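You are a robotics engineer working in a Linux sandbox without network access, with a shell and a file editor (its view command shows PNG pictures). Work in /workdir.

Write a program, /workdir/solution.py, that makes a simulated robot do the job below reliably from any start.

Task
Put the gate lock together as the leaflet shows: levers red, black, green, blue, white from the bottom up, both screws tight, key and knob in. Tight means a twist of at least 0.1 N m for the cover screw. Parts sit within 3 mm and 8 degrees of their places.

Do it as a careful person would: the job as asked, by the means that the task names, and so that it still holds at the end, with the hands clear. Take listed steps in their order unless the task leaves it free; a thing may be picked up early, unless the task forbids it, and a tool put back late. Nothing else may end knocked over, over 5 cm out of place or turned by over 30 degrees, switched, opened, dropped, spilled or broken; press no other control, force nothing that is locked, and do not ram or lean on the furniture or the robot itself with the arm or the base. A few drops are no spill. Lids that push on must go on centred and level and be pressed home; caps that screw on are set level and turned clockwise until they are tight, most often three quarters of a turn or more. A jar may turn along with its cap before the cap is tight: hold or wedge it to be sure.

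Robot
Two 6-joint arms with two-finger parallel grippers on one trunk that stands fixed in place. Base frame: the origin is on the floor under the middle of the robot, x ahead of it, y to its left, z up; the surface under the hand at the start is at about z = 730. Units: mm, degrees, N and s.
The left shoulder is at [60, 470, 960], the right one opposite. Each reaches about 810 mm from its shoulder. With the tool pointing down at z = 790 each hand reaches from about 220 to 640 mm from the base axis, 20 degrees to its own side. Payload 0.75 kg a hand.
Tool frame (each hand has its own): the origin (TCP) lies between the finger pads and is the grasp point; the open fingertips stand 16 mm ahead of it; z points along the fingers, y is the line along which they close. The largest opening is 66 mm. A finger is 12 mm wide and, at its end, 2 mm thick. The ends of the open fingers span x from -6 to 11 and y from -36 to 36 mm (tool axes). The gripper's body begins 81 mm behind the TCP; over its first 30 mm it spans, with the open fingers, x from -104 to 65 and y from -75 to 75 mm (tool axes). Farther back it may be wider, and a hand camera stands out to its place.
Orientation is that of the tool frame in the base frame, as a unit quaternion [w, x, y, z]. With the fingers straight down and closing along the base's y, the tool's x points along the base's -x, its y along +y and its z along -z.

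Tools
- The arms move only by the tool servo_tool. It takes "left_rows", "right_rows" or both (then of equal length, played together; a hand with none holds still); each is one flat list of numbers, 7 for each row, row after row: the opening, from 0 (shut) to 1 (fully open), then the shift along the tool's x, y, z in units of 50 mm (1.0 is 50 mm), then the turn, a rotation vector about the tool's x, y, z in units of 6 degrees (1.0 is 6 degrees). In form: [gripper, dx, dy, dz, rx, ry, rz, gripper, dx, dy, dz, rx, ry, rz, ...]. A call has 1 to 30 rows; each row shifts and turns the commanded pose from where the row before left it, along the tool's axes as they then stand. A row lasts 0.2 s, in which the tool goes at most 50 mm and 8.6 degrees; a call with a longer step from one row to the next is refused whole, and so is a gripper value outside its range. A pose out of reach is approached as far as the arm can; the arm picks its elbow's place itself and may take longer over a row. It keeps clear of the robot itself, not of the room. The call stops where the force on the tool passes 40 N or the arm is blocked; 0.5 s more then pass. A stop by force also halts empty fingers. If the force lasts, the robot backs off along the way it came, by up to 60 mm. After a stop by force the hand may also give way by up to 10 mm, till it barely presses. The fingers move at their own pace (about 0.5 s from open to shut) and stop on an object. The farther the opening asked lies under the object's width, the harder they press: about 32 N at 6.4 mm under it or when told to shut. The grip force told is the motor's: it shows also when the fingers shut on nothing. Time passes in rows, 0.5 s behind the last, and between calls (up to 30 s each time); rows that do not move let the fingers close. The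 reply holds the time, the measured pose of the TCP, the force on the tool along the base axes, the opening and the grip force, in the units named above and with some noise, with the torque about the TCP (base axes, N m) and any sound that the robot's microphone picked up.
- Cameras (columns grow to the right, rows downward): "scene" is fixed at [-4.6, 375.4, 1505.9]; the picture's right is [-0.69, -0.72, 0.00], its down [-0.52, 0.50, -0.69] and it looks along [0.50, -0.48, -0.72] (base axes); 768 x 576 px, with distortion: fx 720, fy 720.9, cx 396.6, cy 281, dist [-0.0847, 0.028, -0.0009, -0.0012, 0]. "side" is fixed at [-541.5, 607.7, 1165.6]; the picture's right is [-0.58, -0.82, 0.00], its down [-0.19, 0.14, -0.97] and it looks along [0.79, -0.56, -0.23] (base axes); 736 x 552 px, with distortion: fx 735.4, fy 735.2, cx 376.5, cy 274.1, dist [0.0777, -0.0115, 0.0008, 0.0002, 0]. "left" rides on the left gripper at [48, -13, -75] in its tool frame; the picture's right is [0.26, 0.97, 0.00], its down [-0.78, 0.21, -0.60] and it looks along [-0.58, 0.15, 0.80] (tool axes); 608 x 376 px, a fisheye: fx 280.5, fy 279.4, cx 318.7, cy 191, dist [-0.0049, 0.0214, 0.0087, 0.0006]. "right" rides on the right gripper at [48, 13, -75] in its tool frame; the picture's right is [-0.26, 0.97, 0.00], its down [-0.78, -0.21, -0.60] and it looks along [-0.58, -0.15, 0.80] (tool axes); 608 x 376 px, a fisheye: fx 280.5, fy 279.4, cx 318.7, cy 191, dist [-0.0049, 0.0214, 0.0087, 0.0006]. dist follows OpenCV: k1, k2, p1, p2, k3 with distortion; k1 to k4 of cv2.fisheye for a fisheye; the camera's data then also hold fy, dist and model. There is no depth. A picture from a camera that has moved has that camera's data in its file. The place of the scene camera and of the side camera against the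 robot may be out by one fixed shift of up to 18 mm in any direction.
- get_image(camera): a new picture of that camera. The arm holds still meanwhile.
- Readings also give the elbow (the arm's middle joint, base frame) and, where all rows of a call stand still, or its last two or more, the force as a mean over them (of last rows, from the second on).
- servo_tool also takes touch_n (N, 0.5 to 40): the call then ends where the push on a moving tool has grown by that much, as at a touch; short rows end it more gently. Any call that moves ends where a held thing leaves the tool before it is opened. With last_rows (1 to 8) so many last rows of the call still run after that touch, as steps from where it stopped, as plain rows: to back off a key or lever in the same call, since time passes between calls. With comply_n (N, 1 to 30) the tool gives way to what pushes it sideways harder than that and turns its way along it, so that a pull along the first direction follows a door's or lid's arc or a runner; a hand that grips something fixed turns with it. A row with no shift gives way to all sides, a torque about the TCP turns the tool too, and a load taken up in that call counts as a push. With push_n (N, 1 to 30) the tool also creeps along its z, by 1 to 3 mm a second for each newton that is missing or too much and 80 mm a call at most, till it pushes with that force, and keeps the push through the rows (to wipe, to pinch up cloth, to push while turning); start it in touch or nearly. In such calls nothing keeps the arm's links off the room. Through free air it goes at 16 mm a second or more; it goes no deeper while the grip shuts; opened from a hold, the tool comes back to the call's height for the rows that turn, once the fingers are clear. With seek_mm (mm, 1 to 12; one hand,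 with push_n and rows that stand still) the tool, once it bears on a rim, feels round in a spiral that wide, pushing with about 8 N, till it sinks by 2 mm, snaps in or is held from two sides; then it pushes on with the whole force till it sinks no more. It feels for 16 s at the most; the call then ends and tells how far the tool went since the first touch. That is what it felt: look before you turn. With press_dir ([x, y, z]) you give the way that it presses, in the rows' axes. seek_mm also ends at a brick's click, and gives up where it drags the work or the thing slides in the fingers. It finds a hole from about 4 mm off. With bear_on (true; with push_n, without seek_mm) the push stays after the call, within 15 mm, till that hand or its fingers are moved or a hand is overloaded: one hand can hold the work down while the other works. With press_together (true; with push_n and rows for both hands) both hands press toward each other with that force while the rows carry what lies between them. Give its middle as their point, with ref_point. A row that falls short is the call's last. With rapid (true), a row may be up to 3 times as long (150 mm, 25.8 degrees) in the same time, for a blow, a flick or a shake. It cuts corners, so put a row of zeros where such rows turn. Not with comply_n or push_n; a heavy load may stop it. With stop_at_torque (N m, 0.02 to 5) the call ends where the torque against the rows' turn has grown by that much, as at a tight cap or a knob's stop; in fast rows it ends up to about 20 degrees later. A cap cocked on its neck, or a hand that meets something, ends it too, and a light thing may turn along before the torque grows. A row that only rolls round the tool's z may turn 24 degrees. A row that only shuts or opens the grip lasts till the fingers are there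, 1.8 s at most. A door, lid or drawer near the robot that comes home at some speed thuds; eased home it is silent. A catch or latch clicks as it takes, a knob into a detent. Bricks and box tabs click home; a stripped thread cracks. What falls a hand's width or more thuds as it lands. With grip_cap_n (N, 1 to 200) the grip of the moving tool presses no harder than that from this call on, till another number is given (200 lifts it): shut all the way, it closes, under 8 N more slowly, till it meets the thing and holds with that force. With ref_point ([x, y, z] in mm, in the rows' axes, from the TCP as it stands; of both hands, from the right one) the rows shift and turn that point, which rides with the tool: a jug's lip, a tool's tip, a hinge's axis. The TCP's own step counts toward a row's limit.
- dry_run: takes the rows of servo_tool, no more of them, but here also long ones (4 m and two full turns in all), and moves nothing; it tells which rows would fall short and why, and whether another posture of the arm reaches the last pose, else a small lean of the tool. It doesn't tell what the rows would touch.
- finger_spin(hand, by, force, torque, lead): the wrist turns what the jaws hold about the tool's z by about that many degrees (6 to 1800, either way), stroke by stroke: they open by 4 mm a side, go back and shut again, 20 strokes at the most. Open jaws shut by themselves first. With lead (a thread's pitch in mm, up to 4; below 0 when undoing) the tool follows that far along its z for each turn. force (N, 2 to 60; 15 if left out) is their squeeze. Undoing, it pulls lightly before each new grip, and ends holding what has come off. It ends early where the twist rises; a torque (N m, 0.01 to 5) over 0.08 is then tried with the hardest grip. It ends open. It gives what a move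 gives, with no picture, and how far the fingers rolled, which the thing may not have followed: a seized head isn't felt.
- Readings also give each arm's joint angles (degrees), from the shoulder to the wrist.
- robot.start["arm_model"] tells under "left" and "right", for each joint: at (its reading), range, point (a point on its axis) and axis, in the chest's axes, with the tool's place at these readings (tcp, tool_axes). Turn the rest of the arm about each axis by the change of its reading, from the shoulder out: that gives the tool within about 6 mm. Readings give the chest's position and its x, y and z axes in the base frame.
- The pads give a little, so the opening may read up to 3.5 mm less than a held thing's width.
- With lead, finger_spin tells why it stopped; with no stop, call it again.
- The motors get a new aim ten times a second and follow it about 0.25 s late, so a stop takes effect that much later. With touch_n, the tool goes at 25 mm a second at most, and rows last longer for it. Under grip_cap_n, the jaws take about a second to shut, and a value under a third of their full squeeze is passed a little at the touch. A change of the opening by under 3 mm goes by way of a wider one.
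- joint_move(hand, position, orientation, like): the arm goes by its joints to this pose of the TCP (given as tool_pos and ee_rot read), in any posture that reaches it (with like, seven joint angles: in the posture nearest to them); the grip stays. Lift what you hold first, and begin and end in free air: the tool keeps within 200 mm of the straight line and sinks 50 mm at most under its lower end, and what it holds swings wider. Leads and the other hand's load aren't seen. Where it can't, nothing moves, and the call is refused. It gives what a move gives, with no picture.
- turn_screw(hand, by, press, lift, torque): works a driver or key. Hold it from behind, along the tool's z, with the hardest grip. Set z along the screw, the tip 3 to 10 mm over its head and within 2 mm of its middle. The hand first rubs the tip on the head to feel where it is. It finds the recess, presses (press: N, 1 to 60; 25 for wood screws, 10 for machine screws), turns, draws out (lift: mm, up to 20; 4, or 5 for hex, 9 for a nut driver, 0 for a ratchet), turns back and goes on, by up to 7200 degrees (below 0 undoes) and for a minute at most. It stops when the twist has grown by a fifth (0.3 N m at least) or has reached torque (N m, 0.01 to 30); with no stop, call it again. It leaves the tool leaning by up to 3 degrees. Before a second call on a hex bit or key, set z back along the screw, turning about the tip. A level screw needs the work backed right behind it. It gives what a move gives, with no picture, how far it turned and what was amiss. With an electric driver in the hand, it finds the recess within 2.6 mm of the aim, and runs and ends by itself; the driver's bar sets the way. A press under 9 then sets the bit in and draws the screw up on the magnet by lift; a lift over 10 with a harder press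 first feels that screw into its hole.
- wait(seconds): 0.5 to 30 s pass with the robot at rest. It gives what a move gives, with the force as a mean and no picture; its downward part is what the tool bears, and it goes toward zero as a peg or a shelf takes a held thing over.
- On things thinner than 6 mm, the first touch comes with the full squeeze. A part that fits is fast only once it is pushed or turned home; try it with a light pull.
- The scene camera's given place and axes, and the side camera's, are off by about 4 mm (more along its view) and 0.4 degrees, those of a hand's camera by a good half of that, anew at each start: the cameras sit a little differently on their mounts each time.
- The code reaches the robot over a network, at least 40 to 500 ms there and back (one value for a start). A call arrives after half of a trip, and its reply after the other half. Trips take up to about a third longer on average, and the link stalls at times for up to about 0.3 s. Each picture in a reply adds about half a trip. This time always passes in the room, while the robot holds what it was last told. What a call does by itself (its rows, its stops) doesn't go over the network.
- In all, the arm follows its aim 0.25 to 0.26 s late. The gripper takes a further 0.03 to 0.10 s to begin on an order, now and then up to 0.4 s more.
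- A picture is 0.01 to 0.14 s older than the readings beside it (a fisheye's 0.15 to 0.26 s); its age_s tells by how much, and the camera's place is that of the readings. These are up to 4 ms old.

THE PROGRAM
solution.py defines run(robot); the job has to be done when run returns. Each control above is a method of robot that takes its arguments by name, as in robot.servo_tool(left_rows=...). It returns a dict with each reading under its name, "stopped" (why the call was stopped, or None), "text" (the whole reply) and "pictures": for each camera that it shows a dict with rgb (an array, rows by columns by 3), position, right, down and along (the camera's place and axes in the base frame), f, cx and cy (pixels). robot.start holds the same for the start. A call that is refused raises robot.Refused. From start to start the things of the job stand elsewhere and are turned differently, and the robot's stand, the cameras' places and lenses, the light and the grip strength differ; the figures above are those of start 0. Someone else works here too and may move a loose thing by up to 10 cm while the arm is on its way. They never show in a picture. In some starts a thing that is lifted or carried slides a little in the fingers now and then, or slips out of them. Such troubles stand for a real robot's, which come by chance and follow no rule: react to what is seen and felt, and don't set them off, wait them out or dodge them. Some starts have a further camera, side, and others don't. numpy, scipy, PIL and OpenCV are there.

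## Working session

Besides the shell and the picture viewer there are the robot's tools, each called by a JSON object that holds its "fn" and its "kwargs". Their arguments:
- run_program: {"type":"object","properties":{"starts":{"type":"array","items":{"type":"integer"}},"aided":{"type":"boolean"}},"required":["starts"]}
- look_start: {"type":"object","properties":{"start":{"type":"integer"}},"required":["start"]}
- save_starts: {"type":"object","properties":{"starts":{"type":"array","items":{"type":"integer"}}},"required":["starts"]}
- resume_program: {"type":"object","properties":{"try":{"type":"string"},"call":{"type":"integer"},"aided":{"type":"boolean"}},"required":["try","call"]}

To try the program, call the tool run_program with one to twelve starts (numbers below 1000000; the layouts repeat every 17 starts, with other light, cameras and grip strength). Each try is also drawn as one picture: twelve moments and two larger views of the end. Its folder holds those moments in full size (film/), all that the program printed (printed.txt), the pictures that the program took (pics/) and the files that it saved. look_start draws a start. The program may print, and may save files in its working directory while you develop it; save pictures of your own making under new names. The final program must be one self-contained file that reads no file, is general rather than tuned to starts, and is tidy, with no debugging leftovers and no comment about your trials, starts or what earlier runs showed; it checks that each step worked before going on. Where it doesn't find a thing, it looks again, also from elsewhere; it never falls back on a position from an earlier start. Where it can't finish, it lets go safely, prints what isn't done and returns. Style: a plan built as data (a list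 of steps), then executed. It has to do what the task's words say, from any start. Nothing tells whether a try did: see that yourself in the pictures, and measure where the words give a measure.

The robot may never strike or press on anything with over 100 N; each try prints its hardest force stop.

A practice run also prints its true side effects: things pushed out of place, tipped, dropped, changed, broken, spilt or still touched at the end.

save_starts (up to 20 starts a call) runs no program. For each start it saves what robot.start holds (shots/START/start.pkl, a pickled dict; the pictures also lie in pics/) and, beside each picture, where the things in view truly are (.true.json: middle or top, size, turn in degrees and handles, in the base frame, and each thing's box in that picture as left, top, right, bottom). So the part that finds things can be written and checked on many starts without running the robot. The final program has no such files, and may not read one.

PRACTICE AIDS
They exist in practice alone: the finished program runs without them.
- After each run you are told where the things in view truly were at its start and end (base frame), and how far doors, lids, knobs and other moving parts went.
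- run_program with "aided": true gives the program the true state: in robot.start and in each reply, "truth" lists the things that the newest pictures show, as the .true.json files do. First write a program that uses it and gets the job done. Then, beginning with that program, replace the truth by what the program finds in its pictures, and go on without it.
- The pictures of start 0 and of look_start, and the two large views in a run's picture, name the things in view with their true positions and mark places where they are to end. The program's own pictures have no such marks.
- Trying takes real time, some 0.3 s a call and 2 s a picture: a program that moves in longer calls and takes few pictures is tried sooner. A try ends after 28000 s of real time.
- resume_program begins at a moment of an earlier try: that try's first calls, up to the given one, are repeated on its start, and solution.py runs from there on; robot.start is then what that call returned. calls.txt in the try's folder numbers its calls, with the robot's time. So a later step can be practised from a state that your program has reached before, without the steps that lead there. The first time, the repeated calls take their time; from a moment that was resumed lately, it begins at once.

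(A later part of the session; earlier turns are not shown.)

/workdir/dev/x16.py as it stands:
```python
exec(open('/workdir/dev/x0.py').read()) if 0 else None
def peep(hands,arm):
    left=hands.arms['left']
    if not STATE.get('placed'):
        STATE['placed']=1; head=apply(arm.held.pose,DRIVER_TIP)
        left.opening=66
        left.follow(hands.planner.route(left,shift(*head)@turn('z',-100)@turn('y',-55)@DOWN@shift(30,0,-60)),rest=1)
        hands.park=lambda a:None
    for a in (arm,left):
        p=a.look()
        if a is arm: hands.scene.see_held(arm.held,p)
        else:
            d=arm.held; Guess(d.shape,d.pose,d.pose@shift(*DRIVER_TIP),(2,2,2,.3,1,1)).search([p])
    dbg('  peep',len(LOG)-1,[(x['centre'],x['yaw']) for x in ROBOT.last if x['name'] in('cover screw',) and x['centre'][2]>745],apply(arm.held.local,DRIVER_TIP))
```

```bash
cd /workdir; wc -l src/* dev/harness.py dev/x0.py dev/x16.py; ls runs | tail -20
```

```text
   159 src/10_geometry.py
   138 src/20_shapes.py
   104 src/25_models.py
   211 src/30_vision.py
   254 src/50_arm.py
    72 src/55_calibration.py
   134 src/60_parts.py
   175 src/65_finding.py
   176 src/70_scene.py
   215 src/75_routes.py
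   318 src/80_skills.py
   332 src/90_plan.py
   152 dev/harness.py
     1 dev/x0.py
    15 dev/x16.py
  2456 total
045_start46
046_start52
046_start53
046_start54
046_start55
046_start56
046_start57
046_start58
046_start60
047_start69
047_start70
047_start72
048_start69
049_start69
050_start69
051_start69
052_start69
053_start69
054_start69
055_start69
```

```bash
cd /workdir; cat src/80_skills.py
```

```text
# ---------------------------------------------------------------- skills

PARKING = {"left": shift(330, 440, 930) @ DOWN, "right": shift(330, -500, 930) @ DOWN}
# Places (x, y), headings and leans from which the hands' cameras cover the table.
OVERVIEWS = {
    "left": [(400, 100, 0, 15), (450, 160, 30, 15), (550, 220, 30, 0), (350, 330, 0, 15)],
    "right": [(300, -20, 0, 15), (500, -200, 0, 15), (500, -260, 60, 15), (500, -440, 60, 15), (300, -560, 90, 15)]}


class Hands:
    """Looking, picking and placing, each checked."""

    def __init__(self, robot):
        self.robot = robot
        self.arms = {hand: Arm(robot, hand) for hand in SHOULDERS}
        self.scene = Scene(list(self.arms.values()))
        self.planner = Planner(self.scene)

    @staticmethod
    def check(stopped):
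        if stopped:
            raise Setback(stopped)

    def park(self, arm):
        if np.linalg.norm(arm.offset_to(PARKING[arm.hand])) > 60:
            self.check(arm.follow(self.planner.route(arm, PARKING[arm.hand])))

    def travel(self, arm, goal):
        for other in self.scene.arms:
            if other is not arm:
                self.park(other)
        self.check(arm.follow(self.planner.route(arm, goal), rest=1))

    def approach(self, glide, goal, heights):
        """Come down through free air in steps, each making up for what the one before left."""
        for height in heights:
            self.check(glide.arm.line(glide.above(goal, height)))

    def lower(self, arm, goal, patience=2):
        """Feel down to the goal in steps so short that a stop takes a few newtons. Returns the height that is left."""
        left, stalls = -arm.offset_to(goal)[2], 0
        while left > 1 and stalls < patience:
            height = max(left - 4.5 - stalls, -0.3 - 2 * stalls)
            self.check(arm.line(raised(goal, height), free=False))
            before, left = left, -arm.offset_to(goal)[2]
            stalls = stalls + 1 if before - left < 1.8 else 0
        return left

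    def grope(self, arm, goal, left, radius):
        """Slide a part that is held up round a circle under a light push. Returns whether it sank."""
        ring = [shift(x, y, left - 3) @ goal for x, y in np.r_[[(0, 0)], circle(0, 0, radius, 8), [(radius, 0)]]]
        self.check(arm.line(*ring, raised(goal, left - 3), free=False))
        return left + arm.offset_to(goal)[2] > 1.5

    def feel_in(self, arm, goal):
        """Lower a part into its seat, feeling for the way wherever it is held up. Returns the height that is left."""
        left, radii = self.lower(arm, goal, 1), [1.2, 2.0, 2.8]
        while left > 2 and radii:
            if self.grope(arm, goal, left, radii[0]):
                goal = shift(*-0.7 * arm.offset_to(goal)[:2]) @ goal
            else:
                radii.pop(0)
            left = self.lower(arm, goal, 1)
        return self.lower(arm, goal) if left <= 2 else left

    def lift(self, arm, height):
        goal = raised(arm.pose, height)
        self.check(arm.line(raised(arm.pose, 4), goal, pace=20, rest=1, free=arm.held is None))
        if arm.offset_to(goal)[2] > 6:
            self.check(arm.line(goal, pace=20, rest=1))

    # Looking

    def view(self, arm, pose):
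        if arm.held is None:
            arm.opening = OPENING
        self.travel(arm, pose)
        return arm.look()

    def overview(self, arm):
        return [self.view(arm, shift(x, y, 960) @ turn("z", yaw) @ turn("y", lean) @ DOWN)
                for x, y, yaw, lean in OVERVIEWS[arm.hand]]

    def views_of(self, point):
        """Pictures of a place, taken one by one by the nearest free hand."""
        arm = min(self.scene.arms, key=lambda arm: (arm.held is not None, reach(arm.hand, point)))
        return (self.view(arm, pose) for pose in self.planner.viewpoints(arm, point))

    def locate(self, name):
        """A thing, looked for if need be: around where it was, then all over the table, then again from elsewhere."""
        thing, pictures = self.scene.things[name], []
        if thing.pose is not None:
            return thing
        if thing.stand:
            thing.stand.lose()
            self.locate(thing.stand.name)
        if thing.last_seen is not None:
            pictures += self.views_of(thing.last_seen)
            if pictures and self.scene.find(thing, pictures, lambda pose: thing.distance(
                    pose, shift(*thing.last_seen - thing.shape.middle)) < 150):
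                return thing
        pictures += [picture for arm in self.scene.arms if arm.held is None for picture in self.overview(arm)]
        if self.scene.find(thing, pictures):
            return thing
        for x, y in itertools.product((340, 600), (250, -50, -350)):
            pictures = pictures[-12:] + list(self.views_of(np.array([x, y, TABLE])))
            if self.scene.find(thing, pictures):
                return thing
        thing.misses.clear()
        raise Setback(f"the {name} is nowhere to be seen")

    def expect(self, thing, picture, *slack):
        if not self.scene.see(thing, picture, *slack):
            thing.lose()
            raise Setback(f"the {thing.name} isn't where it was")

    def look_at_held(self, arm):
        picture = arm.look()
        if not self.scene.see_held(arm.held, picture):
            raise Setback(f"the {arm.held.name} doesn't show between the fingers")
        return picture

    # Picking and placing

    def reach_for(self, thing, move):
        """Bring the open fingers around a part."""
        arm, grasp = move.arm, move.grasp
        thing.put(move.start, thing.holder)
        arm.opening = min(grasp.width + (RELEASE if thing.holder else 10), OPENING)
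        glide = Glide(arm, thing.pose @ grasp.pose)
        self.travel(arm, glide.above(thing.pose @ grasp.pose, HOVER))
        picture = arm.look()
        thing.misses.append(thing.pose)
        self.expect(thing, picture, np.hypot((3, 3, 0.7, 0.4, 0.4, 3), np.divide(thing.wobble, 2)))
        thing.misses.pop()
        goal = thing.pose @ grasp.pose
        if thing.nearly_round:
            self.scene.see_turn(thing, picture)
            move.grasp = Grasp(inv(thing.pose) @ goal, grasp.width)
        self.approach(glide, goal, [20])
        if thing.shape.radius < 20:
            before = thing.pose
            self.expect(thing, arm.look(), (1.5, 1.5, 0.7, 0.3, 0.3, 1))
            goal = shift(*(thing.pose - before)[:3, 3]) @ goal
        self.approach(glide, goal, (12, 5))
        if self.lower(arm, goal) > 3:
            self.lift(arm, HOVER)
            raise Setback(f"something holds the fingers off the {thing.name}")

    def take_hold(self, thing, move):
        self.reach_for(thing, move)
        arm, grasp = move.arm, move.grasp
        arm.grip(0)
        if not grips(arm, grasp.width):
            arm.grip(grasp.width + RELEASE)
            self.lift(arm, HOVER)
            thing.lose()
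            raise Setback(f"the fingers missed the {thing.name}")
        thing.holder, thing.local = arm, squared_up(inv(arm.pose) @ thing.pose, grasp)
        thing.landmark = None
        arm.hold(thing, grasp.width)

    def drag(self, arm, step):
        """Slide what the hand holds over the table."""
        goal = shift(*step) @ arm.pose
        self.check(arm.line(goal, pace=5, rest=1, free=False))

    def pick(self, thing, move):
        """A part that is too heavy to lift so far out is first drawn nearer."""
        arm = move.arm
        self.take_hold(thing, move)
        if arm.load(arm.pose, arm.lag.payload) > LIFTING_LIMIT:
            self.drag(arm, self.planner.slide(thing, lambda step: 500 * max(
                LIFTING_LIMIT - 0.03, arm.load(shift(*step) @ arm.pose, arm.lag.payload)), 100))
        self.lift(arm, 45)
        picture = self.look_at_held(arm)
        if thing.nearly_round:
            self.scene.see_turn(thing, picture, 45)

    def let_go(self, arm, pose, holder=None):
        arm.grip(arm.held_width + (RELEASE if holder and holder.name == "case" else 2 * RELEASE))
        arm.held.put(pose, holder)
        arm.hold(None)
        self.lift(arm, HOVER)

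    def put_down(self, thing, move):
        """Set a part on the table, to take it up anew."""
        arm = move.arm
        glide = Glide(arm, move.goal @ inv(thing.local), thing.local)
        self.travel(arm, glide.above(move.goal @ inv(thing.local), 25))
        self.look_at_held(arm)
        goal = move.goal @ inv(thing.local)
        self.approach(glide, goal, (13, 6))
        if self.lower(arm, goal) > 5:
            raise Setback(f"something lies where the {thing.name} was to be set down")
        self.let_go(arm, level(thing.pose, TABLE))
        thing.home = thing.pose

    def fetch(self, name, goal):
        """Get a part into a hand that can bring it to the goal, by way of the table if need be."""
        for _ in range(6):
            thing = self.locate(name)
            move = self.planner.next_move(thing, goal)
            if move is None:
                self.make_room(thing)
            elif thing.holder is not move.arm:
                self.pick(thing, move)
            elif move.final:
                return move
            else:
                self.put_down(thing, move)
        raise Setback(f"no grasp brings the {name} to its place")

    def make_room(self, thing):
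        if self.planner.first_holds(thing):
            raise Setback(f"the hands can't get at the {thing.name}'s place")
        other = self.planner.blocker(thing)
        move = other and self.planner.move_aside(other, thing.pose)
        if not move:
            thing.lose()
            raise Setback(f"the hands can't get at the {thing.name}")
        self.pick(other, move)
        self.put_down(other, move)

    # The screwdriver

    def take_driver(self, driver):
        """Pick the screwdriver up near its butt."""
        holds = self.planner.holds(driver, driver.pose, itertools.product([self.planner.driver_arm()], driver.grasps))
        move = self.planner.join(holds, holds)
        if move is None:
            raise Setback("the hands can't get at the screwdriver")
        self.take_hold(driver, move)
        arm, driver.home = move.arm, driver.pose
        self.driver_hold = arm.pose
        self.lift(arm, 45)

    def hand_over(self, thing, choices):
        """Give a held thing to the other hand, which takes it by one of the grasps."""
        giver = thing.holder
        taker = next(arm for arm in self.scene.arms if arm is not giver)
        pose, grasp = self.planner.meeting(thing, taker, choices)
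        taker.opening = grasp.width + 20
        self.travel(giver, pose @ inv(thing.local))
        self.look_at_held(giver)
        self.check(taker.follow(self.planner.route(taker, thing.pose @ grasp.pose @ shift(z=-BACK_OFF)), rest=1))
        dbg('  meet', giver.q, taker.q, untwist(grasp.pose))
        own = thing.local
        for back in (35, 8, 0):
            if not self.scene.see_offered(thing, taker.look()):
                break
            self.check(taker.line(thing.pose @ grasp.pose @ shift(z=-back), pace=15, rest=1))
            dbg('  near', back, untwist(inv(thing.pose @ grasp.pose) @ taker.pose))
        else:
            taker.grip(0)
        if grips(taker, grasp.width):
            thing.put(taker.pose @ squared_up(inv(taker.pose) @ thing.pose, grasp), taker)
            taker.hold(thing, grasp.width)
        else:
            thing.local = own
        free = giver if thing.holder is taker else taker
        free.grip(free.width + 20)
        free.hold(None)
        self.check(free.line(free.pose @ shift(z=-BACK_OFF), pace=20))
        if free is taker:
            raise Setback(f"the other hand didn't get the {thing.name}")

    def raise_driver(self):
        """Get the screwdriver into a hand, along the tool's z. The other hand holds it while the grip is changed."""
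        driver, arm = self.locate("screwdriver"), self.planner.driver_arm()
        if driver.holder is None:
            self.take_driver(driver)
        for _ in range(5):
            self.look_at_held(driver.holder)
            ends = apply(driver.local, [DRIVER_TIP, (-66, 0, 0)])
            dbg('  tip', driver.holder.hand, ends)
            if driver.holder is arm and np.abs(ends[:, :2]).max() < 7:
                return driver
            self.hand_over(driver, DRIVER_BY_NECK if driver.holder is arm else DRIVER_FROM_BEHIND)
        raise Setback("the screwdriver won't stand straight in the hand")

    def lay_driver(self, driver):
        """Set the screwdriver's tip where it lay and lower the handle, which turns in the fingers."""
        arm, tool = driver.holder, self.driver_hold
        spot, tip = apply(driver.home, DRIVER_TIP), apply(driver.local, DRIVER_TIP)
        lying = PADS + unit(apply(inv(tool), spot) - PADS) * np.linalg.norm(tip - PADS)
        path = [shift(*spot) @ pose for pose in self.planner.swing(tool, lying)[::-1]]
        self.travel(arm, raised(path[0], 25))
        self.check(arm.line(raised(path[0], 8)))
        height = self.lower(arm, raised(path[0], -8), 1) - 8
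        self.check(arm.line(*(raised(pose, height - 3) for pose in path[:-1]), raised(path[-1], 5), pace=15, rest=1,
                            free=False))
        self.lower(arm, path[-1])
        self.let_go(arm, driver.home)
        self.expect(driver, arm.look(), (8, 8, 1, 0.3, 1, 4))

    def recover(self):
        """After a setback: note a part that has slipped out, and come clear of the work."""
        for arm in self.scene.arms:
            if arm.held is not None and arm.width < max(arm.held_width / 3, 1.5):
                arm.held.lose()
                arm.hold(None)
            if arm.held is None and arm.opening < arm.width - 2:
                arm.grip(arm.width + RELEASE)
            if arm.pose[2, 3] < TABLE + 110:
                arm.line(raised(arm.pose, HOVER), pace=20, rest=1)


def grips(arm, width):
    return max(width - 4.5, 1.5) < arm.width < width + 2


def squared_up(local, grasp):
    """A part's pose in the hand once the closing fingers have centred it."""
    x, _, z, _, swing, _ = untwist(inv(FINGERTIP) @ local @ grasp.pose @ FINGERTIP)
    return FINGERTIP @ twist(np.array([x, 0, z, 0, swing, 0])) @ inv(grasp.pose @ FINGERTIP)
```

```bash
cd /workdir; cat src/90_plan.py; cat dev/x16.py
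```

```text
# ---------------------------------------------------------------- the steps

@dataclass
class Survey:
    """Look over the table, calibrate the cameras and the arms, and find the things."""

    def __str__(self):
        return "find the parts"

    def run(self, hands):
        pictures = [arm.first_picture for arm in hands.scene.arms]
        for arm in hands.scene.arms:
            pictures += hands.overview(arm)
            own = [picture for picture in pictures if picture.arm is arm]
            seat_camera(arm, own)
            for picture in own:
                picture.update()
            arm.table_colour = table_colour(own)
        hands.scene.find_all(pictures)


@dataclass
class Insert:
    """Set a part into its seat, given in the axes of the case or the cover."""
    part: str
    base: str
    seat: np.ndarray
    entry: float                # how far above the seat it first meets what guides it
    drop: float = 0.0           # how far above the seat it is let go
    loose: float = 2.2          # how far it may stop short of that
    square: float = 0.0         # how far above the seat it meets a square hole

    def __str__(self):
        return f"put the {self.part} in"

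    def run(self, hands):
        base, thing = hands.locate(self.base), hands.scene.things[self.part]
        before = base.pose
        move = hands.fetch(self.part, raised(before @ self.seat, self.drop))
        arm, seat = move.arm, inv(before) @ raised(move.goal, -self.drop)

        def hand_at(height):
            """The hand's pose when the part is so far above its seat."""
            return base.pose @ raised(seat, height) @ inv(thing.local)

        glide = Glide(arm, hand_at(self.entry), thing.local)
        self.arrive(hands, glide, base, hand_at)
        for _ in range(4):
            self.line_up(hands, glide, base, functools.partial(hand_at, self.entry - 2))
            if self.push_home(hands, arm, hand_at(self.drop)):
                break
            hands.lift(arm, arm.offset_to(hand_at(self.entry + 19))[2])
        else:
            raise Setback(f"the {self.part} won't go in")
        self.adjust(hands, glide, base, functools.partial(hand_at, self.drop))
        hands.let_go(arm, base.pose @ seat, base)
        self.confirm(hands, arm, base, thing, seat)
        base.fitted.append(thing)

    def aim(self, hands, arm, base):
        hands.expect(base, hands.look_at_held(arm))

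    def arrive(self, hands, glide, base, hand_at):
        hands.travel(glide.arm, glide.above(hand_at(self.entry), 26))
        self.aim(hands, glide.arm, base)

    def line_up(self, hands, glide, base, goal):
        """Glide down to where the part just enters."""
        hands.approach(glide, goal(), [15])
        self.aim(hands, glide.arm, base)
        hands.approach(glide, goal(), (10, 5))
        if np.linalg.norm(glide.offset(goal())[:2]) > 1:
            hands.approach(glide, goal(), (15, 10, 5))
        hands.check(glide.arm.line(goal(), free=False))

    def push_home(self, hands, arm, goal):
        left = hands.feel_in(arm, goal)
        for degrees in (9, -9, 18, -18, 27, -27) if self.square else ():
            if abs(left - self.square) > 3:
                break
            turned = swung(goal, (goal @ arm.held.local)[:3, 3], degrees)
            hands.check(arm.line(raised(arm.pose, 3), raised(turned, left + 3), free=False))
            left = hands.lower(arm, turned)
            if left < self.loose:
                hands.check(arm.line(raised(goal, left), free=False))
        return left < self.loose

    def adjust(self, hands, glide, base, goal):
        """Nothing is left to do where the seat guides the part."""

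    def in_place(self, off):
        return np.linalg.norm(off[:3]) < 3 and np.linalg.norm(off[3:]) < 8

    def confirm(self, hands, arm, base, thing, seat):
        """Look at the part from where the hand is and, unless it is seen to sit right, from elsewhere."""
        seen = False
        for picture in itertools.chain([arm.look()], hands.views_of(thing.pose[:3, 3])):
            if hands.scene.see(base, picture) and hands.scene.see_seated(thing, picture, seat):
                seen, off = True, untwist(inv(seat) @ thing.local)
                off[5] *= len(thing.turns) == 1
                if self.in_place(off):
                    return
        if seen:
            raise Setback(f"the {self.part} isn't in its place")


@dataclass
class Lay(Insert):
    """Set in a part that nothing guides along x. If it comes to lie off, it is slid along by its nose."""
    nose: tuple = ()
    exact: float = 0.0          # how far off it may be let go

    def run(self, hands):
        base, thing = hands.locate(self.base), hands.scene.things[self.part]
        off = untwist(inv(self.seat) @ thing.local) if thing.holder is base else None
        if off is None or not self.in_place(off * (0, 1, 1, 1, 1, 1)):
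            return super().run(hands)
        choices = itertools.product(hands.scene.arms, grasps(self.nose, thing.grasps[0].width))
        holds = hands.planner.holds(thing, thing.pose, choices)
        move = hands.planner.join(holds, holds)
        if move is None:
            raise Setback(f"the hands can't get at the {self.part}")
        hands.take_hold(thing, move)
        hands.drag(move.arm, -off[0] * base.pose[:3, 0])
        hands.let_go(move.arm, base.pose @ self.seat, base)
        self.confirm(hands, move.arm, base, thing, self.seat)
        base.fitted.append(thing)

    def adjust(self, hands, glide, base, goal):
        for _ in range(5):
            self.aim(hands, glide.arm, base)
            if abs(glide.offset(goal()) @ base.pose[:3, 0]) < self.exact:
                return
            for height in (11, 7, 3.5, 0):
                hands.check(glide.arm.line(glide.above(goal(), height), free=False))

    def in_place(self, off):
        return super().in_place(off) and abs(off[0]) < self.exact + 0.9


@dataclass
class Close(Insert):
    """Set the cover on. It hides the case, which is therefore measured from beside it."""

    def aim(self, hands, arm, base):
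        hands.scene.see(base, hands.look_at_held(arm), (0.7, 0.7, 0.3, 0.15, 0.15, 0.2), 200)

    def arrive(self, hands, glide, base, hand_at):
        hands.travel(glide.arm, hands.planner.peek(glide.arm, hand_at(self.entry + 30), base))
        hands.expect(base, hands.look_at_held(glide.arm))
        hands.travel(glide.arm, glide.above(hand_at(self.entry), 24))

    def confirm(self, hands, arm, case, cover, seat):
        """From now on the cover is what is seen of the lock."""
        hands.expect(cover, arm.look(), (1, 1, 1, 1, 1, 1))
        cover.put(cover.pose)
        case.holder, case.local, case.landmark = cover, inv(seat), None
        cover.rests, cover.wobble, cover.home = (seat,), 0, cover.pose
        cover.landmark = Landmark(level(cover.pose, TABLE + seat[2, 3]))


@dataclass
class DrawNear:
    """Slide the case a little toward a shoulder, so that a hand can stand upright over each screw."""
    holes: tuple
    limit: float = 100

    def __str__(self):
        return "draw the case nearer"

    def run(self, hands):
        case, cover, _ = map(hands.locate, ("case", "cover", "screwdriver"))
        carrier = min(SHOULDERS, key=lambda hand: reach(hand, cover.pose[:3, 3]))

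        hand = hands.planner.driver_arm().hand

        def cost(step):
            holes = apply(case.pose, [(x, y, 0) for x, y in self.holes]) + step
            return (max(560, *(reach(hand, hole) for hole in holes))
                    + max(550, reach(carrier, apply(case.pose, (-18, 32, 0)) + step)))

        step = hands.planner.slide(case, cost, self.limit)
        if cost(np.zeros(3)) - cost(step) < 8:
            return
        pull = unit(step) @ case.pose[:3, :3]
        moves = [Move(arm, grasp, case.pose, None, cost - 0.5 * unit(grasp.pose[:2, 3]) @ pull[:2] * 60, True)
                 for (arm, grasp), (cost, _) in hands.planner.holds(case, case.pose).items()]
        if moves:
            move = min(moves, key=lambda move: move.cost)
            hands.take_hold(case, move)
            hands.drag(move.arm, step)
            hands.let_go(move.arm, level(case.pose, TABLE))
            hands.expect(case, move.arm.look(), (4, 4, 0.6, 0.3, 0.3, 6))
            case.landmark = Landmark(level(case.pose, TABLE))


@dataclass
class TakeUp:
    def __str__(self):
        return "take up the screwdriver"

    def run(self, hands):
        hands.raise_driver()


@dataclass
class Tighten:
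    """Drive a screw down, stroke by stroke, till it is tight."""
    part: str
    hole: tuple
    THREAD, STROKE, TIGHT = 2160, 300, 0.2

    def __str__(self):
        return f"tighten the {self.part}"

    def run(self, hands):
        cover, screw = hands.locate("cover"), hands.scene.things[self.part]
        for _ in range(10):
            nearly = screw.turned > self.THREAD - 1.5 * self.STROKE
            if self.stroke(hands, cover, screw, *((12, 8) if nearly else (24, 5))):
                break
        hands.lift(hands.planner.driver_arm(), 25)

    def stroke(self, hands, cover, screw, pace, press):
        """Set the tip into the recess, press and roll the wrist. Returns whether the twist stopped it."""
        driver = hands.raise_driver()
        arm = driver.holder

        def goal(aside=1):
            head = apply(cover.pose, (*self.hole, 13.6 - 6.5 * min(screw.turned / self.THREAD, 1)))
            return hands.planner.over_screw(arm, head, -self.STROKE / 2) @ shift(
                *-apply(driver.local, DRIVER_TIP) * (aside, aside, 1))

        glide = Glide(arm, goal(), driver.local @ shift(*DRIVER_TIP))
        if np.linalg.norm(glide.offset(goal())) > 25:
            hands.travel(arm, glide.above(goal(), 24))
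            hands.expect(cover, hands.look_at_held(arm))
        else:
            hands.scene.see(cover, hands.look_at_held(arm))
        hands.approach(glide, goal(), (14, 9, 4))
        if np.linalg.norm(glide.offset(goal())[:2]) > 1:
            hands.approach(glide, goal(), (14, 9, 4))
        hands.check(arm.line(goal(), free=False))
        dbg('  touch', -glide.offset(goal()))
        hands.check(arm.play([np.zeros(6)] * 4, push_n=press))
        dbg('  pushed', -glide.offset(goal()), arm.force)
        peep(hands, arm)
        q = arm.q[5]
        stopped = arm.roll(self.STROKE, pace, push_n=press, stop_at_torque=self.TIGHT)
        dbg('  rolled', round(arm.q[5] - q), arm.twist, arm.force, -arm.offset_to(goal(0)))
        peep(hands, arm)
        screw.turned += arm.q[5] - q
        arm.guess_aim()
        hands.check(arm.line(raised(arm.pose, 20)))
        hands.check(arm.roll(-self.STROKE / 2 - arm.q[5]))
        return stopped


@dataclass
class PutBack:
    """Lay the screwdriver where it was."""

    def __str__(self):
        return "put the screwdriver back"

    def run(self, hands):
        driver = hands.scene.things["screwdriver"]
        if driver.holder:
            hands.lay_driver(driver)


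@dataclass
class Withdraw:
    """Put down what is still held, and take the hands away."""

    def __str__(self):
        return "take the hands clear"

    def run(self, hands):
        PutBack().run(hands)
        for arm in hands.scene.arms:
            move = arm.held and hands.planner.move_aside(arm.held)
            if move:
                hands.put_down(arm.held, move)
        for arm in hands.scene.arms:
            hands.park(arm)


# ---------------------------------------------------------------- the plan

SCREW_HOLES = {"first screw": (-68, 43), "second screw": (66, -43)}

PLAN = [
    Survey(),
    Lay("bolt", "case", shift(30.1, -2, 4), 33, nose=(69, 0, 14), exact=0.6),
    Insert("ring", "case", shift(2, -36, 4), 23, drop=5),
    *(Insert(colour + " lever", "case", shift(-40, -2, 8 + 4 * k) @ turn("z", 1), 29 - 4 * k, drop=1.5)
      for k, colour in enumerate(LEVERS)),
    Lay("latch", "case", shift(28.8, 44.8, 4), 25, drop=9, nose=(65, 0, 5), exact=0.8),
    Insert("follower", "case", shift(-18, 32, 4), 4.5),
    DrawNear(tuple(SCREW_HOLES.values())),
    Close("cover", "case", shift(0, 0, 29.4), 8),
    *(Insert(name, "cover", shift(*hole, -10.4), 13, drop=2.5) for name, hole in SCREW_HOLES.items()),
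    TakeUp(),
    *(Tighten(name, hole) for name, hole in SCREW_HOLES.items()),
    PutBack(),
    Insert("key", "cover", shift(2, -36, -16), 19),
    Insert("knob", "cover", shift(-18, 32, -18), 31, loose=6, square=18),
]
ATTEMPTS = 5


def carry_out(step, hands):
    for _ in range(ATTEMPTS):
        try:
            step.run(hands)
            return True
        except (Setback, hands.robot.Refused) as setback:
            print(f"{step}: {setback}")
            hands.recover()
    return False


def run(robot):
    hands = Hands(robot)
    for number, step in enumerate(PLAN):
        if not carry_out(step, hands):
            print("Not done:", "; ".join(map(str, PLAN[number:])))
            break
    carry_out(Withdraw(), hands)
exec(open('/workdir/dev/x0.py').read()) if 0 else None
def peep(hands,arm):
    left=hands.arms['left']
    if not STATE.get('placed'):
        STATE['placed']=1; head=apply(arm.held.pose,DRIVER_TIP)
        left.opening=66
        left.follow(hands.planner.route(left,shift(*head)@turn('z',-100)@turn('y',-55)@DOWN@shift(30,0,-60)),rest=1)
        hands.park=lambda a:None
    for a in (arm,left):
        p=a.look()
        if a is arm: hands.scene.see_held(arm.held,p)
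        else:
            d=arm.held; Guess(d.shape,d.pose,d.pose@shift(*DRIVER_TIP),(2,2,2,.3,1,1)).search([p])
    dbg('  peep',len(LOG)-1,[(x['centre'],x['yaw']) for x in ROBOT.last if x['name'] in('cover screw',) and x['centre'][2]>745],apply(arm.held.local,DRIVER_TIP))
```

```bash
cd /workdir; cat src/50_arm.py src/55_calibration.py
```

```text
# ---------------------------------------------------------------- the arms

OPENING = 66.0
FINGERTIP = shift(3.8, 0, 16)      # the middle of the fingers' end edges, in the tool's axes
PADS = np.array([3.8, 0, 4])       # where the pads meet the screwdriver's handle
LIFTING_LIMIT = 1.58        # under a greater load the shoulder can hold and lower, but not lift
STILL = np.array([0.04, 0.03, 0.06, 0.06, 0.03, 0.1])      # smaller turns of the joints aren't attempted
# Unknown errors of an arm: joint zeros, give under load, the hand's seat and the shoulder's place.
ERROR_SIGMA = np.r_[1.5, 1.5, 1.5, 3, 3, 3, 0.01, 0.6, 0.6, 1, 1, 0.01, 0.4, 0.4, 0.4, 0.2, 0.2, 0.2, 2, 2, 3]


NO_PAYLOAD = 0.0, (0, 0, 0)


def joint_twists(hand, q, payload=NO_PAYLOAD):
    """The twist that a degree of each joint gives (6 x 6, base axes), and the load that each bears.

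    The payload is a mass in kg and its place in the tool's axes.
    """
    frames = joint_frames(hand, q)
    axes = np.array([f[:3, k] for f, k in zip(frames, JOINT_AXES)])
    places = np.array([f[:3, 3] for f in frames[:6]])
    masses = ((1, 0.35, places[2]), (3, 0.35, places[4]), (5, 0.8, apply(frames[6], (0, 0, -120))),
              (5, payload[0], apply(frames[6], payload[1])))
    levers = sum(mass * (np.arange(6) <= last)[:, None] * (place - places) for last, mass, place in masses)
    load = (levers[:, 0] * axes[:, 1] - levers[:, 1] * axes[:, 0]) / 600
    return np.r_[np.radians(np.cross(places, axes)).T, axes.T], load


class Lag:
    """A Kalman filter for how far the soft joints trail their aim.

    Its state: each joint's friction and sag, and the twist by which the robot's own aim lies off ours.
    """
    FRICTION = np.array([0.15, 0.21, 0.15, 0.11, 0.18, 0.1])
    LOADED_FRICTION = np.array([0.0, 0.57, 0.45, 0.4, 0.45, 0.0])
    SAG = np.array([0.0, 1.25, 0.7, 1.0, 1.0, 0.0])
    JITTER = np.repeat([0.35, 0.12], 3)

    def __init__(self, hand):
        self.hand, self.payload = hand, NO_PAYLOAD
        self.state = np.r_[np.ones(6), -self.SAG, np.zeros(6)]
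        self.covariance = np.diag(np.repeat([0.15, 0.15, 0], 6) ** 2)

    def terms(self, q, direction):
        twists, load = joint_twists(self.hand, q, self.payload)
        friction = direction * (self.FRICTION + self.LOADED_FRICTION * np.abs(load))
        steady = np.linalg.solve(twists.T @ twists + 1e-3 * np.eye(6), twists.T)
        return np.c_[np.diag(friction), np.diag(load), steady]

    def predict(self, q, direction):
        return np.clip(self.terms(q, direction) @ self.state, -5, 5)

    def take_up(self, payload):
        self.covariance[:12, :12] += np.eye(12) * (0.15 * (payload[0] - self.payload[0])) ** 2
        self.payload = payload

    def lose_aim(self, q):
        """The robot's aim is only known to within the joints' friction."""
        spread = joint_twists(self.hand, q)[0] * (0.15, 0.4, 0.3, 0.1, 0.15, 0.1)
        self.covariance[12:], self.covariance[:, 12:] = 0, 0
        self.covariance[12:, 12:] = spread @ spread.T

    def wander(self, pose, sigma):
        spread = adjoint(pose) * sigma
        self.covariance[12:, 12:] += spread @ spread.T

    def learn(self, q, direction, lag):
        """From the joints that were meant to move. Returns the twist by which our aim is to be set right."""
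        terms, lag = self.terms(q, direction)[direction != 0], lag[direction != 0]
        jitter = terms[:, 12:] @ adjoint(forward(self.hand, q)) * self.JITTER
        spread = self.covariance @ terms.T
        gain = spread @ np.linalg.inv(terms @ spread + jitter @ jitter.T + 0.03**2 * np.eye(len(terms)))
        self.state += gain @ np.clip(lag - terms @ self.state, -3, 3)
        self.covariance -= gain @ spread.T
        self.covariance = (self.covariance + self.covariance.T) / 2
        offset, self.state[12:] = self.state[12:].copy(), 0
        return twist(-offset)


class Arm:
    """One arm. Joint angles are as the readings tell them; poses are true ones, after calibration."""

    def __init__(self, robot, hand):
        self.robot, self.hand = robot, hand
        self.errors = np.zeros(len(ERROR_SIGMA))
        self.read(robot.start)
        self.given_mount = inv(forward(hand, self.q)) @ self.camera_pose(robot.start["pictures"][hand])
        self.mount = self.given_mount
        self.opening, self.held, self.held_width, self.as_gripped = OPENING, None, 0, None
        self.table_colour = None
        self.lag = Lag(hand)
        self.guess_aim()
        self.first_picture = Picture(self, robot.start["pictures"][hand])

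    @staticmethod
    def camera_pose(data):
        axes = Rotation.from_matrix(np.array([data["right"], data["down"], data["along"]]).T)
        return frame(axes.as_matrix(), data["position"])

    def read(self, reply):
        """The joint readings are coarse; the tool's position refines them."""
        q = np.delete(reply[self.hand + "_joint angles"], 2) * JOINT_SIGNS[self.hand]
        pose = forward(self.hand, q)
        slopes = (adjoint(shift(*-pose[:3, 3])) @ joint_twists(self.hand, q)[0])[:3]
        misfit = np.array(reply[self.hand + "_tool_pos"]) - pose[:3, 3]
        self.q = q + slopes.T @ np.linalg.solve(slopes @ slopes.T + 2 * np.eye(3), misfit)
        self.width = reply[self.hand + "_width"]
        self.force = np.array(reply[self.hand + "_force"])
        self.twist = -np.dot(reply[self.hand + "_wrist_torque"], pose[:3, 2])
        self.reply = reply

    def look(self):
        """A picture is older than its readings, so the arm first gets time to come to rest."""
        time.sleep(0.4)
        data = self.robot.get_image(camera=self.hand)["pictures"][self.hand]
        self.q = inverse(self.hand, self.camera_pose(data) @ inv(self.given_mount))
        return Picture(self, data)

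    def true_pose(self, q):
        e = self.errors
        bent = q + e[:6] + e[6:12] * joint_twists(self.hand, q)[1]
        return shift(*e[18:]) @ forward(self.hand, bent) @ twist(e[12:18])

    def error_twists(self, q):
        """The twist of the tool that each of the errors gives, in base axes."""
        twists, load = joint_twists(self.hand, q)
        return np.c_[twists, twists * load, adjoint(self.true_pose(q)), np.eye(6)[:, :3]]

    @property
    def pose(self):
        return self.true_pose(self.q)

    def joints(self, pose):
        e = self.errors
        bent = inverse(self.hand, shift(*-e[18:]) @ pose @ inv(twist(e[12:18])))
        return bent - e[:6] - e[6:12] * joint_twists(self.hand, bent - e[:6])[1]

    def load(self, pose, payload):
        return joint_twists(self.hand, self.joints(pose), payload)[1][1]

    def offset_to(self, pose):
        return pose[:3, 3] - self.pose[:3, 3]

    def aim_for(self, q):
        return q + self.lag.predict(q, self.direction)

    def guess_aim(self):
        """At the start and after a stop the arm has sunk from its aim until friction holds it."""
        self.direction = np.array([0, 0.9, 0.6, 0, 0, 0])
        self.lag.lose_aim(self.q)
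        self.aim = self.aim_for(self.q)

    def row_count(self, start, goal, pace=49):
        step = untwist(inv(forward(self.hand, start)) @ forward(self.hand, goal))
        return step, max(1, math.ceil(max(np.linalg.norm(step[:3]) / pace, np.linalg.norm(step[3:]) / 8.5)))

    def rows_to(self, aim):
        step, count = self.row_count(self.aim, aim)
        if count > 1:
            return [row for part in np.linspace(self.aim, aim, count + 1)[1:] for row in self.rows_to(part)]
        self.aim = aim
        self.lag.wander(forward(self.hand, aim), np.repeat([math.hypot(0.27, np.linalg.norm(step[:3]) / 90), 0.04], 3))
        return [np.r_[step[:3] / 50, step[3:] / 6]]

    def play(self, rows, **options):
        """Returns why the robot stopped, or None."""
        for k in range(0, len(rows), 30):
            flat = [float(value) for row in rows[k:k + 30] for value in (self.opening / OPENING, *row)]
            self.read(self.robot.servo_tool(**{self.hand + "_rows": flat}, **options))
            stopped = self.reply["stopped"]
            if stopped:
                break
        else:
            stopped = "the arm didn't follow" if np.abs(self.aim - self.q).max() > 12 else None
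        if stopped:
            self.guess_aim()
        return stopped

    def send(self, aims, rest=0, **options):
        return self.play([row for aim in aims for row in self.rows_to(aim)] + [np.zeros(6)] * rest, **options)

    def roll(self, degrees, pace=24, **options):
        """Turn only the last joint."""
        count = math.ceil(abs(degrees) / pace)
        self.aim = self.aim + np.eye(6)[5] * degrees
        self.lag.wander(self.pose, np.repeat([0.27, 0.04], 3) * math.sqrt(count))
        return self.play([np.eye(6)[5] * degrees / count / 6] * count, **options)

    def follow(self, path, pace=45, rest=0, free=True):
        """Go through joint angles at pace mm a row, taking up each joint's friction where it turns back.

        A move through free air also teaches how the joints lag.
        """
        q, aims, run = self.q, [], np.zeros(6)
        for goal in path:
            change = goal - q
            self.direction = np.sign(change) * (np.abs(change) > STILL)
            run = np.where(run * change > 0, run, 0) + change
            count = self.row_count(q, goal, pace)[1]
            aims += list(np.linspace(self.aim_for(q), self.aim_for(goal), count + 1)[1:])
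            q = goal
        stopped = self.send(aims, rest)
        miss = np.linalg.norm((forward(self.hand, q) - forward(self.hand, self.q))[:3, 3])
        straining = self.direction[1] < 0 and self.load(self.pose, self.lag.payload) > LIFTING_LIMIT - 0.06
        if not stopped and (miss < 1.8 or free and not straining):
            stuck = (run + self.q - q) * self.direction < 0.03
            correction = self.lag.learn(self.q, self.direction, self.aim - self.q + 0.08 * stuck * self.direction)
            self.aim = inverse(self.hand, correction @ forward(self.hand, self.aim))
        return stopped

    def line(self, *poses, **options):
        """Move along straight lines through the poses."""
        path, here = [], self.pose
        for pose in poses:
            step = untwist(inv(here) @ pose)
            count = max(1, math.ceil(np.linalg.norm(step[:3]) / 44))
            path += [self.joints(here @ twist(step * k / count)) for k in range(1, count + 1)]
            here = pose
        return self.follow(path, **options)

    def hold(self, thing, width=0):
        self.held, self.held_width, self.as_gripped = thing, width, thing and thing.local
        self.lag.take_up(NO_PAYLOAD if thing is None else thing.payload(thing.local))

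    def grip(self, opening):
        self.opening = float(np.clip(opening, 0, OPENING))
        return self.send([], rest=1)


class Glide:
    """A way straight down for a point of the tool. A slight tilt fades out on it, so that no joint comes to stick."""
    BRISK = np.array([0.2, 0.3, 0.7, 0.5, 0.7])     # the least turns that the joints follow well
    RATE, TOP = 0.18, 22                            # degrees of tilt for each mm of height, up to this height

    def __init__(self, arm, goal, pivot=FINGERTIP):
        self.arm, self.pivot = arm, pivot[:3, 3]

        def briskness(tilt):
            self.tilt = tilt
            low, high, top = (arm.joints(self.above(goal, height)) for height in (0, 5, self.TOP))
            change = (low - high)[:5] / self.BRISK
            return min(change[1], *np.abs(change)) + min(0, *top - JOINT_LOW, *JOINT_HIGH - top)

        self.tilt = max(circle(0, 0, self.RATE, 16), key=briskness)

    def above(self, goal, height):
        point, tilt = apply(goal, self.pivot), min(height, self.TOP) * self.tilt
        return shift(*point + height * UP) @ twist(np.r_[0, 0, 0, tilt, 0]) @ shift(*-point) @ goal

    def offset(self, goal):
        return apply(goal, self.pivot) - apply(self.arm.pose, self.pivot)


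# ---------------------------------------------------------------- calibration

UNEXPLAINED = np.array([0.3, 0.3, 0.3, 0.2, 0.2, 0.2])   # what the arm's model leaves over, at the tool


def seat_camera(arm, pictures):
    """Find where the camera sits on the hand: the open fingers are what stays dark in all its pictures."""
    picture = Picture(arm, dict(pictures[0].data, rgb=np.max([picture.rgb for picture in pictures], 0)))
    guess = Guess(finger_pair(picture.width), picture.tool, picture.pose, (3, 3, 3, 0.2, 0.2, 0.2), behind_fingers=False)
    fits = [guess.refine([picture], np.r_[start, 0, 0, 0], (16, 12, 8, 5, 3, 2, 2))
            for start in itertools.product((-4.5, 0, 4.5), repeat=3)]
    arm.mount = inv(max(fits, key=lambda fit: fit.score).pose) @ picture.pose


@dataclass(eq=False)
class Landmark:
    """A thing while it lies level at a known height and isn't moved."""
    pose: np.ndarray


class Calibration:
    """Least squares over all sightings of landmarks, for the arms' errors and the landmarks' places."""

    def __init__(self, arms):
        self.arms, self.sightings = list(arms), []
        self.covariance = np.diag(np.tile(ERROR_SIGMA, len(self.arms)) ** 2)

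    def columns(self, arm):
        return np.arange(len(ERROR_SIGMA)) + self.arms.index(arm) * len(ERROR_SIGMA)

    def doubt(self, picture, pose):
        """How far off a thing at this pose may seem in the picture, in its own axes."""
        slopes = adjoint(inv(pose)) @ picture.arm.error_twists(picture.q)
        columns = self.columns(picture.arm)
        return np.sqrt(np.diag(slopes @ self.covariance[np.ix_(columns, columns)] @ slopes.T)
                       + adjoint(inv(pose) @ picture.tool) ** 2 @ UNEXPLAINED**2)

    def add(self, picture, landmark, fit):
        seen, information = inv(picture.tool) @ fit.pose, fit.information / 4
        carry = adjoint(seen)
        slack = carry.T @ np.diag(UNEXPLAINED**-2) @ carry
        weight = information - information @ np.linalg.solve(information + slack, information)
        self.sightings.append((picture.arm, picture.q, landmark, seen, weight))

    def solve(self, rounds=2):
        landmarks = list(dict.fromkeys(sighting[2] for sighting in self.sightings))
        count, level = len(self.covariance), [0, 1, 5]
        prior = np.r_[np.tile(ERROR_SIGMA, len(self.arms)) ** -2, np.full(3 * len(landmarks), 1e-4)]
        for _ in range(rounds):
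            errors = np.concatenate([arm.errors for arm in self.arms] + [np.zeros(3 * len(landmarks))])
            rows = []
            for arm, q, landmark, seen, weight in self.sightings:
                back = inv(landmark.pose)
                rows.append((np.r_[self.columns(arm), count + 3 * landmarks.index(landmark) + np.arange(3)],
                             np.c_[adjoint(back) @ arm.error_twists(q), -np.eye(6)[:, level]],
                             untwist(back @ arm.true_pose(q) @ seen), weight))
            step = None
            for _ in range(4):
                normal, gradient = np.diag(prior), prior * errors
                for columns, slopes, misfit, weight in rows:
                    left = np.zeros(6) if step is None else misfit + slopes @ step[columns]
                    weighted = slopes.T @ weight / (1 + left @ weight @ left / 12)
                    normal[np.ix_(columns, columns)] += weighted @ slopes
                    gradient[columns] += weighted @ misfit
                step = -np.linalg.solve(normal, gradient)
            for arm in self.arms:
                arm.errors = arm.errors + step[self.columns(arm)]
            for landmark, (x, y, yaw) in zip(landmarks, step[count:].reshape(-1, 3)):
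                landmark.pose = landmark.pose @ shift(x, y) @ turn("z", yaw)
        self.covariance = np.linalg.inv(normal)[:count, :count]
```

```bash
cd /workdir/dev; python3 vf.py 055_start69 32,35,64,67 3 60
```

```text
(no output)
```

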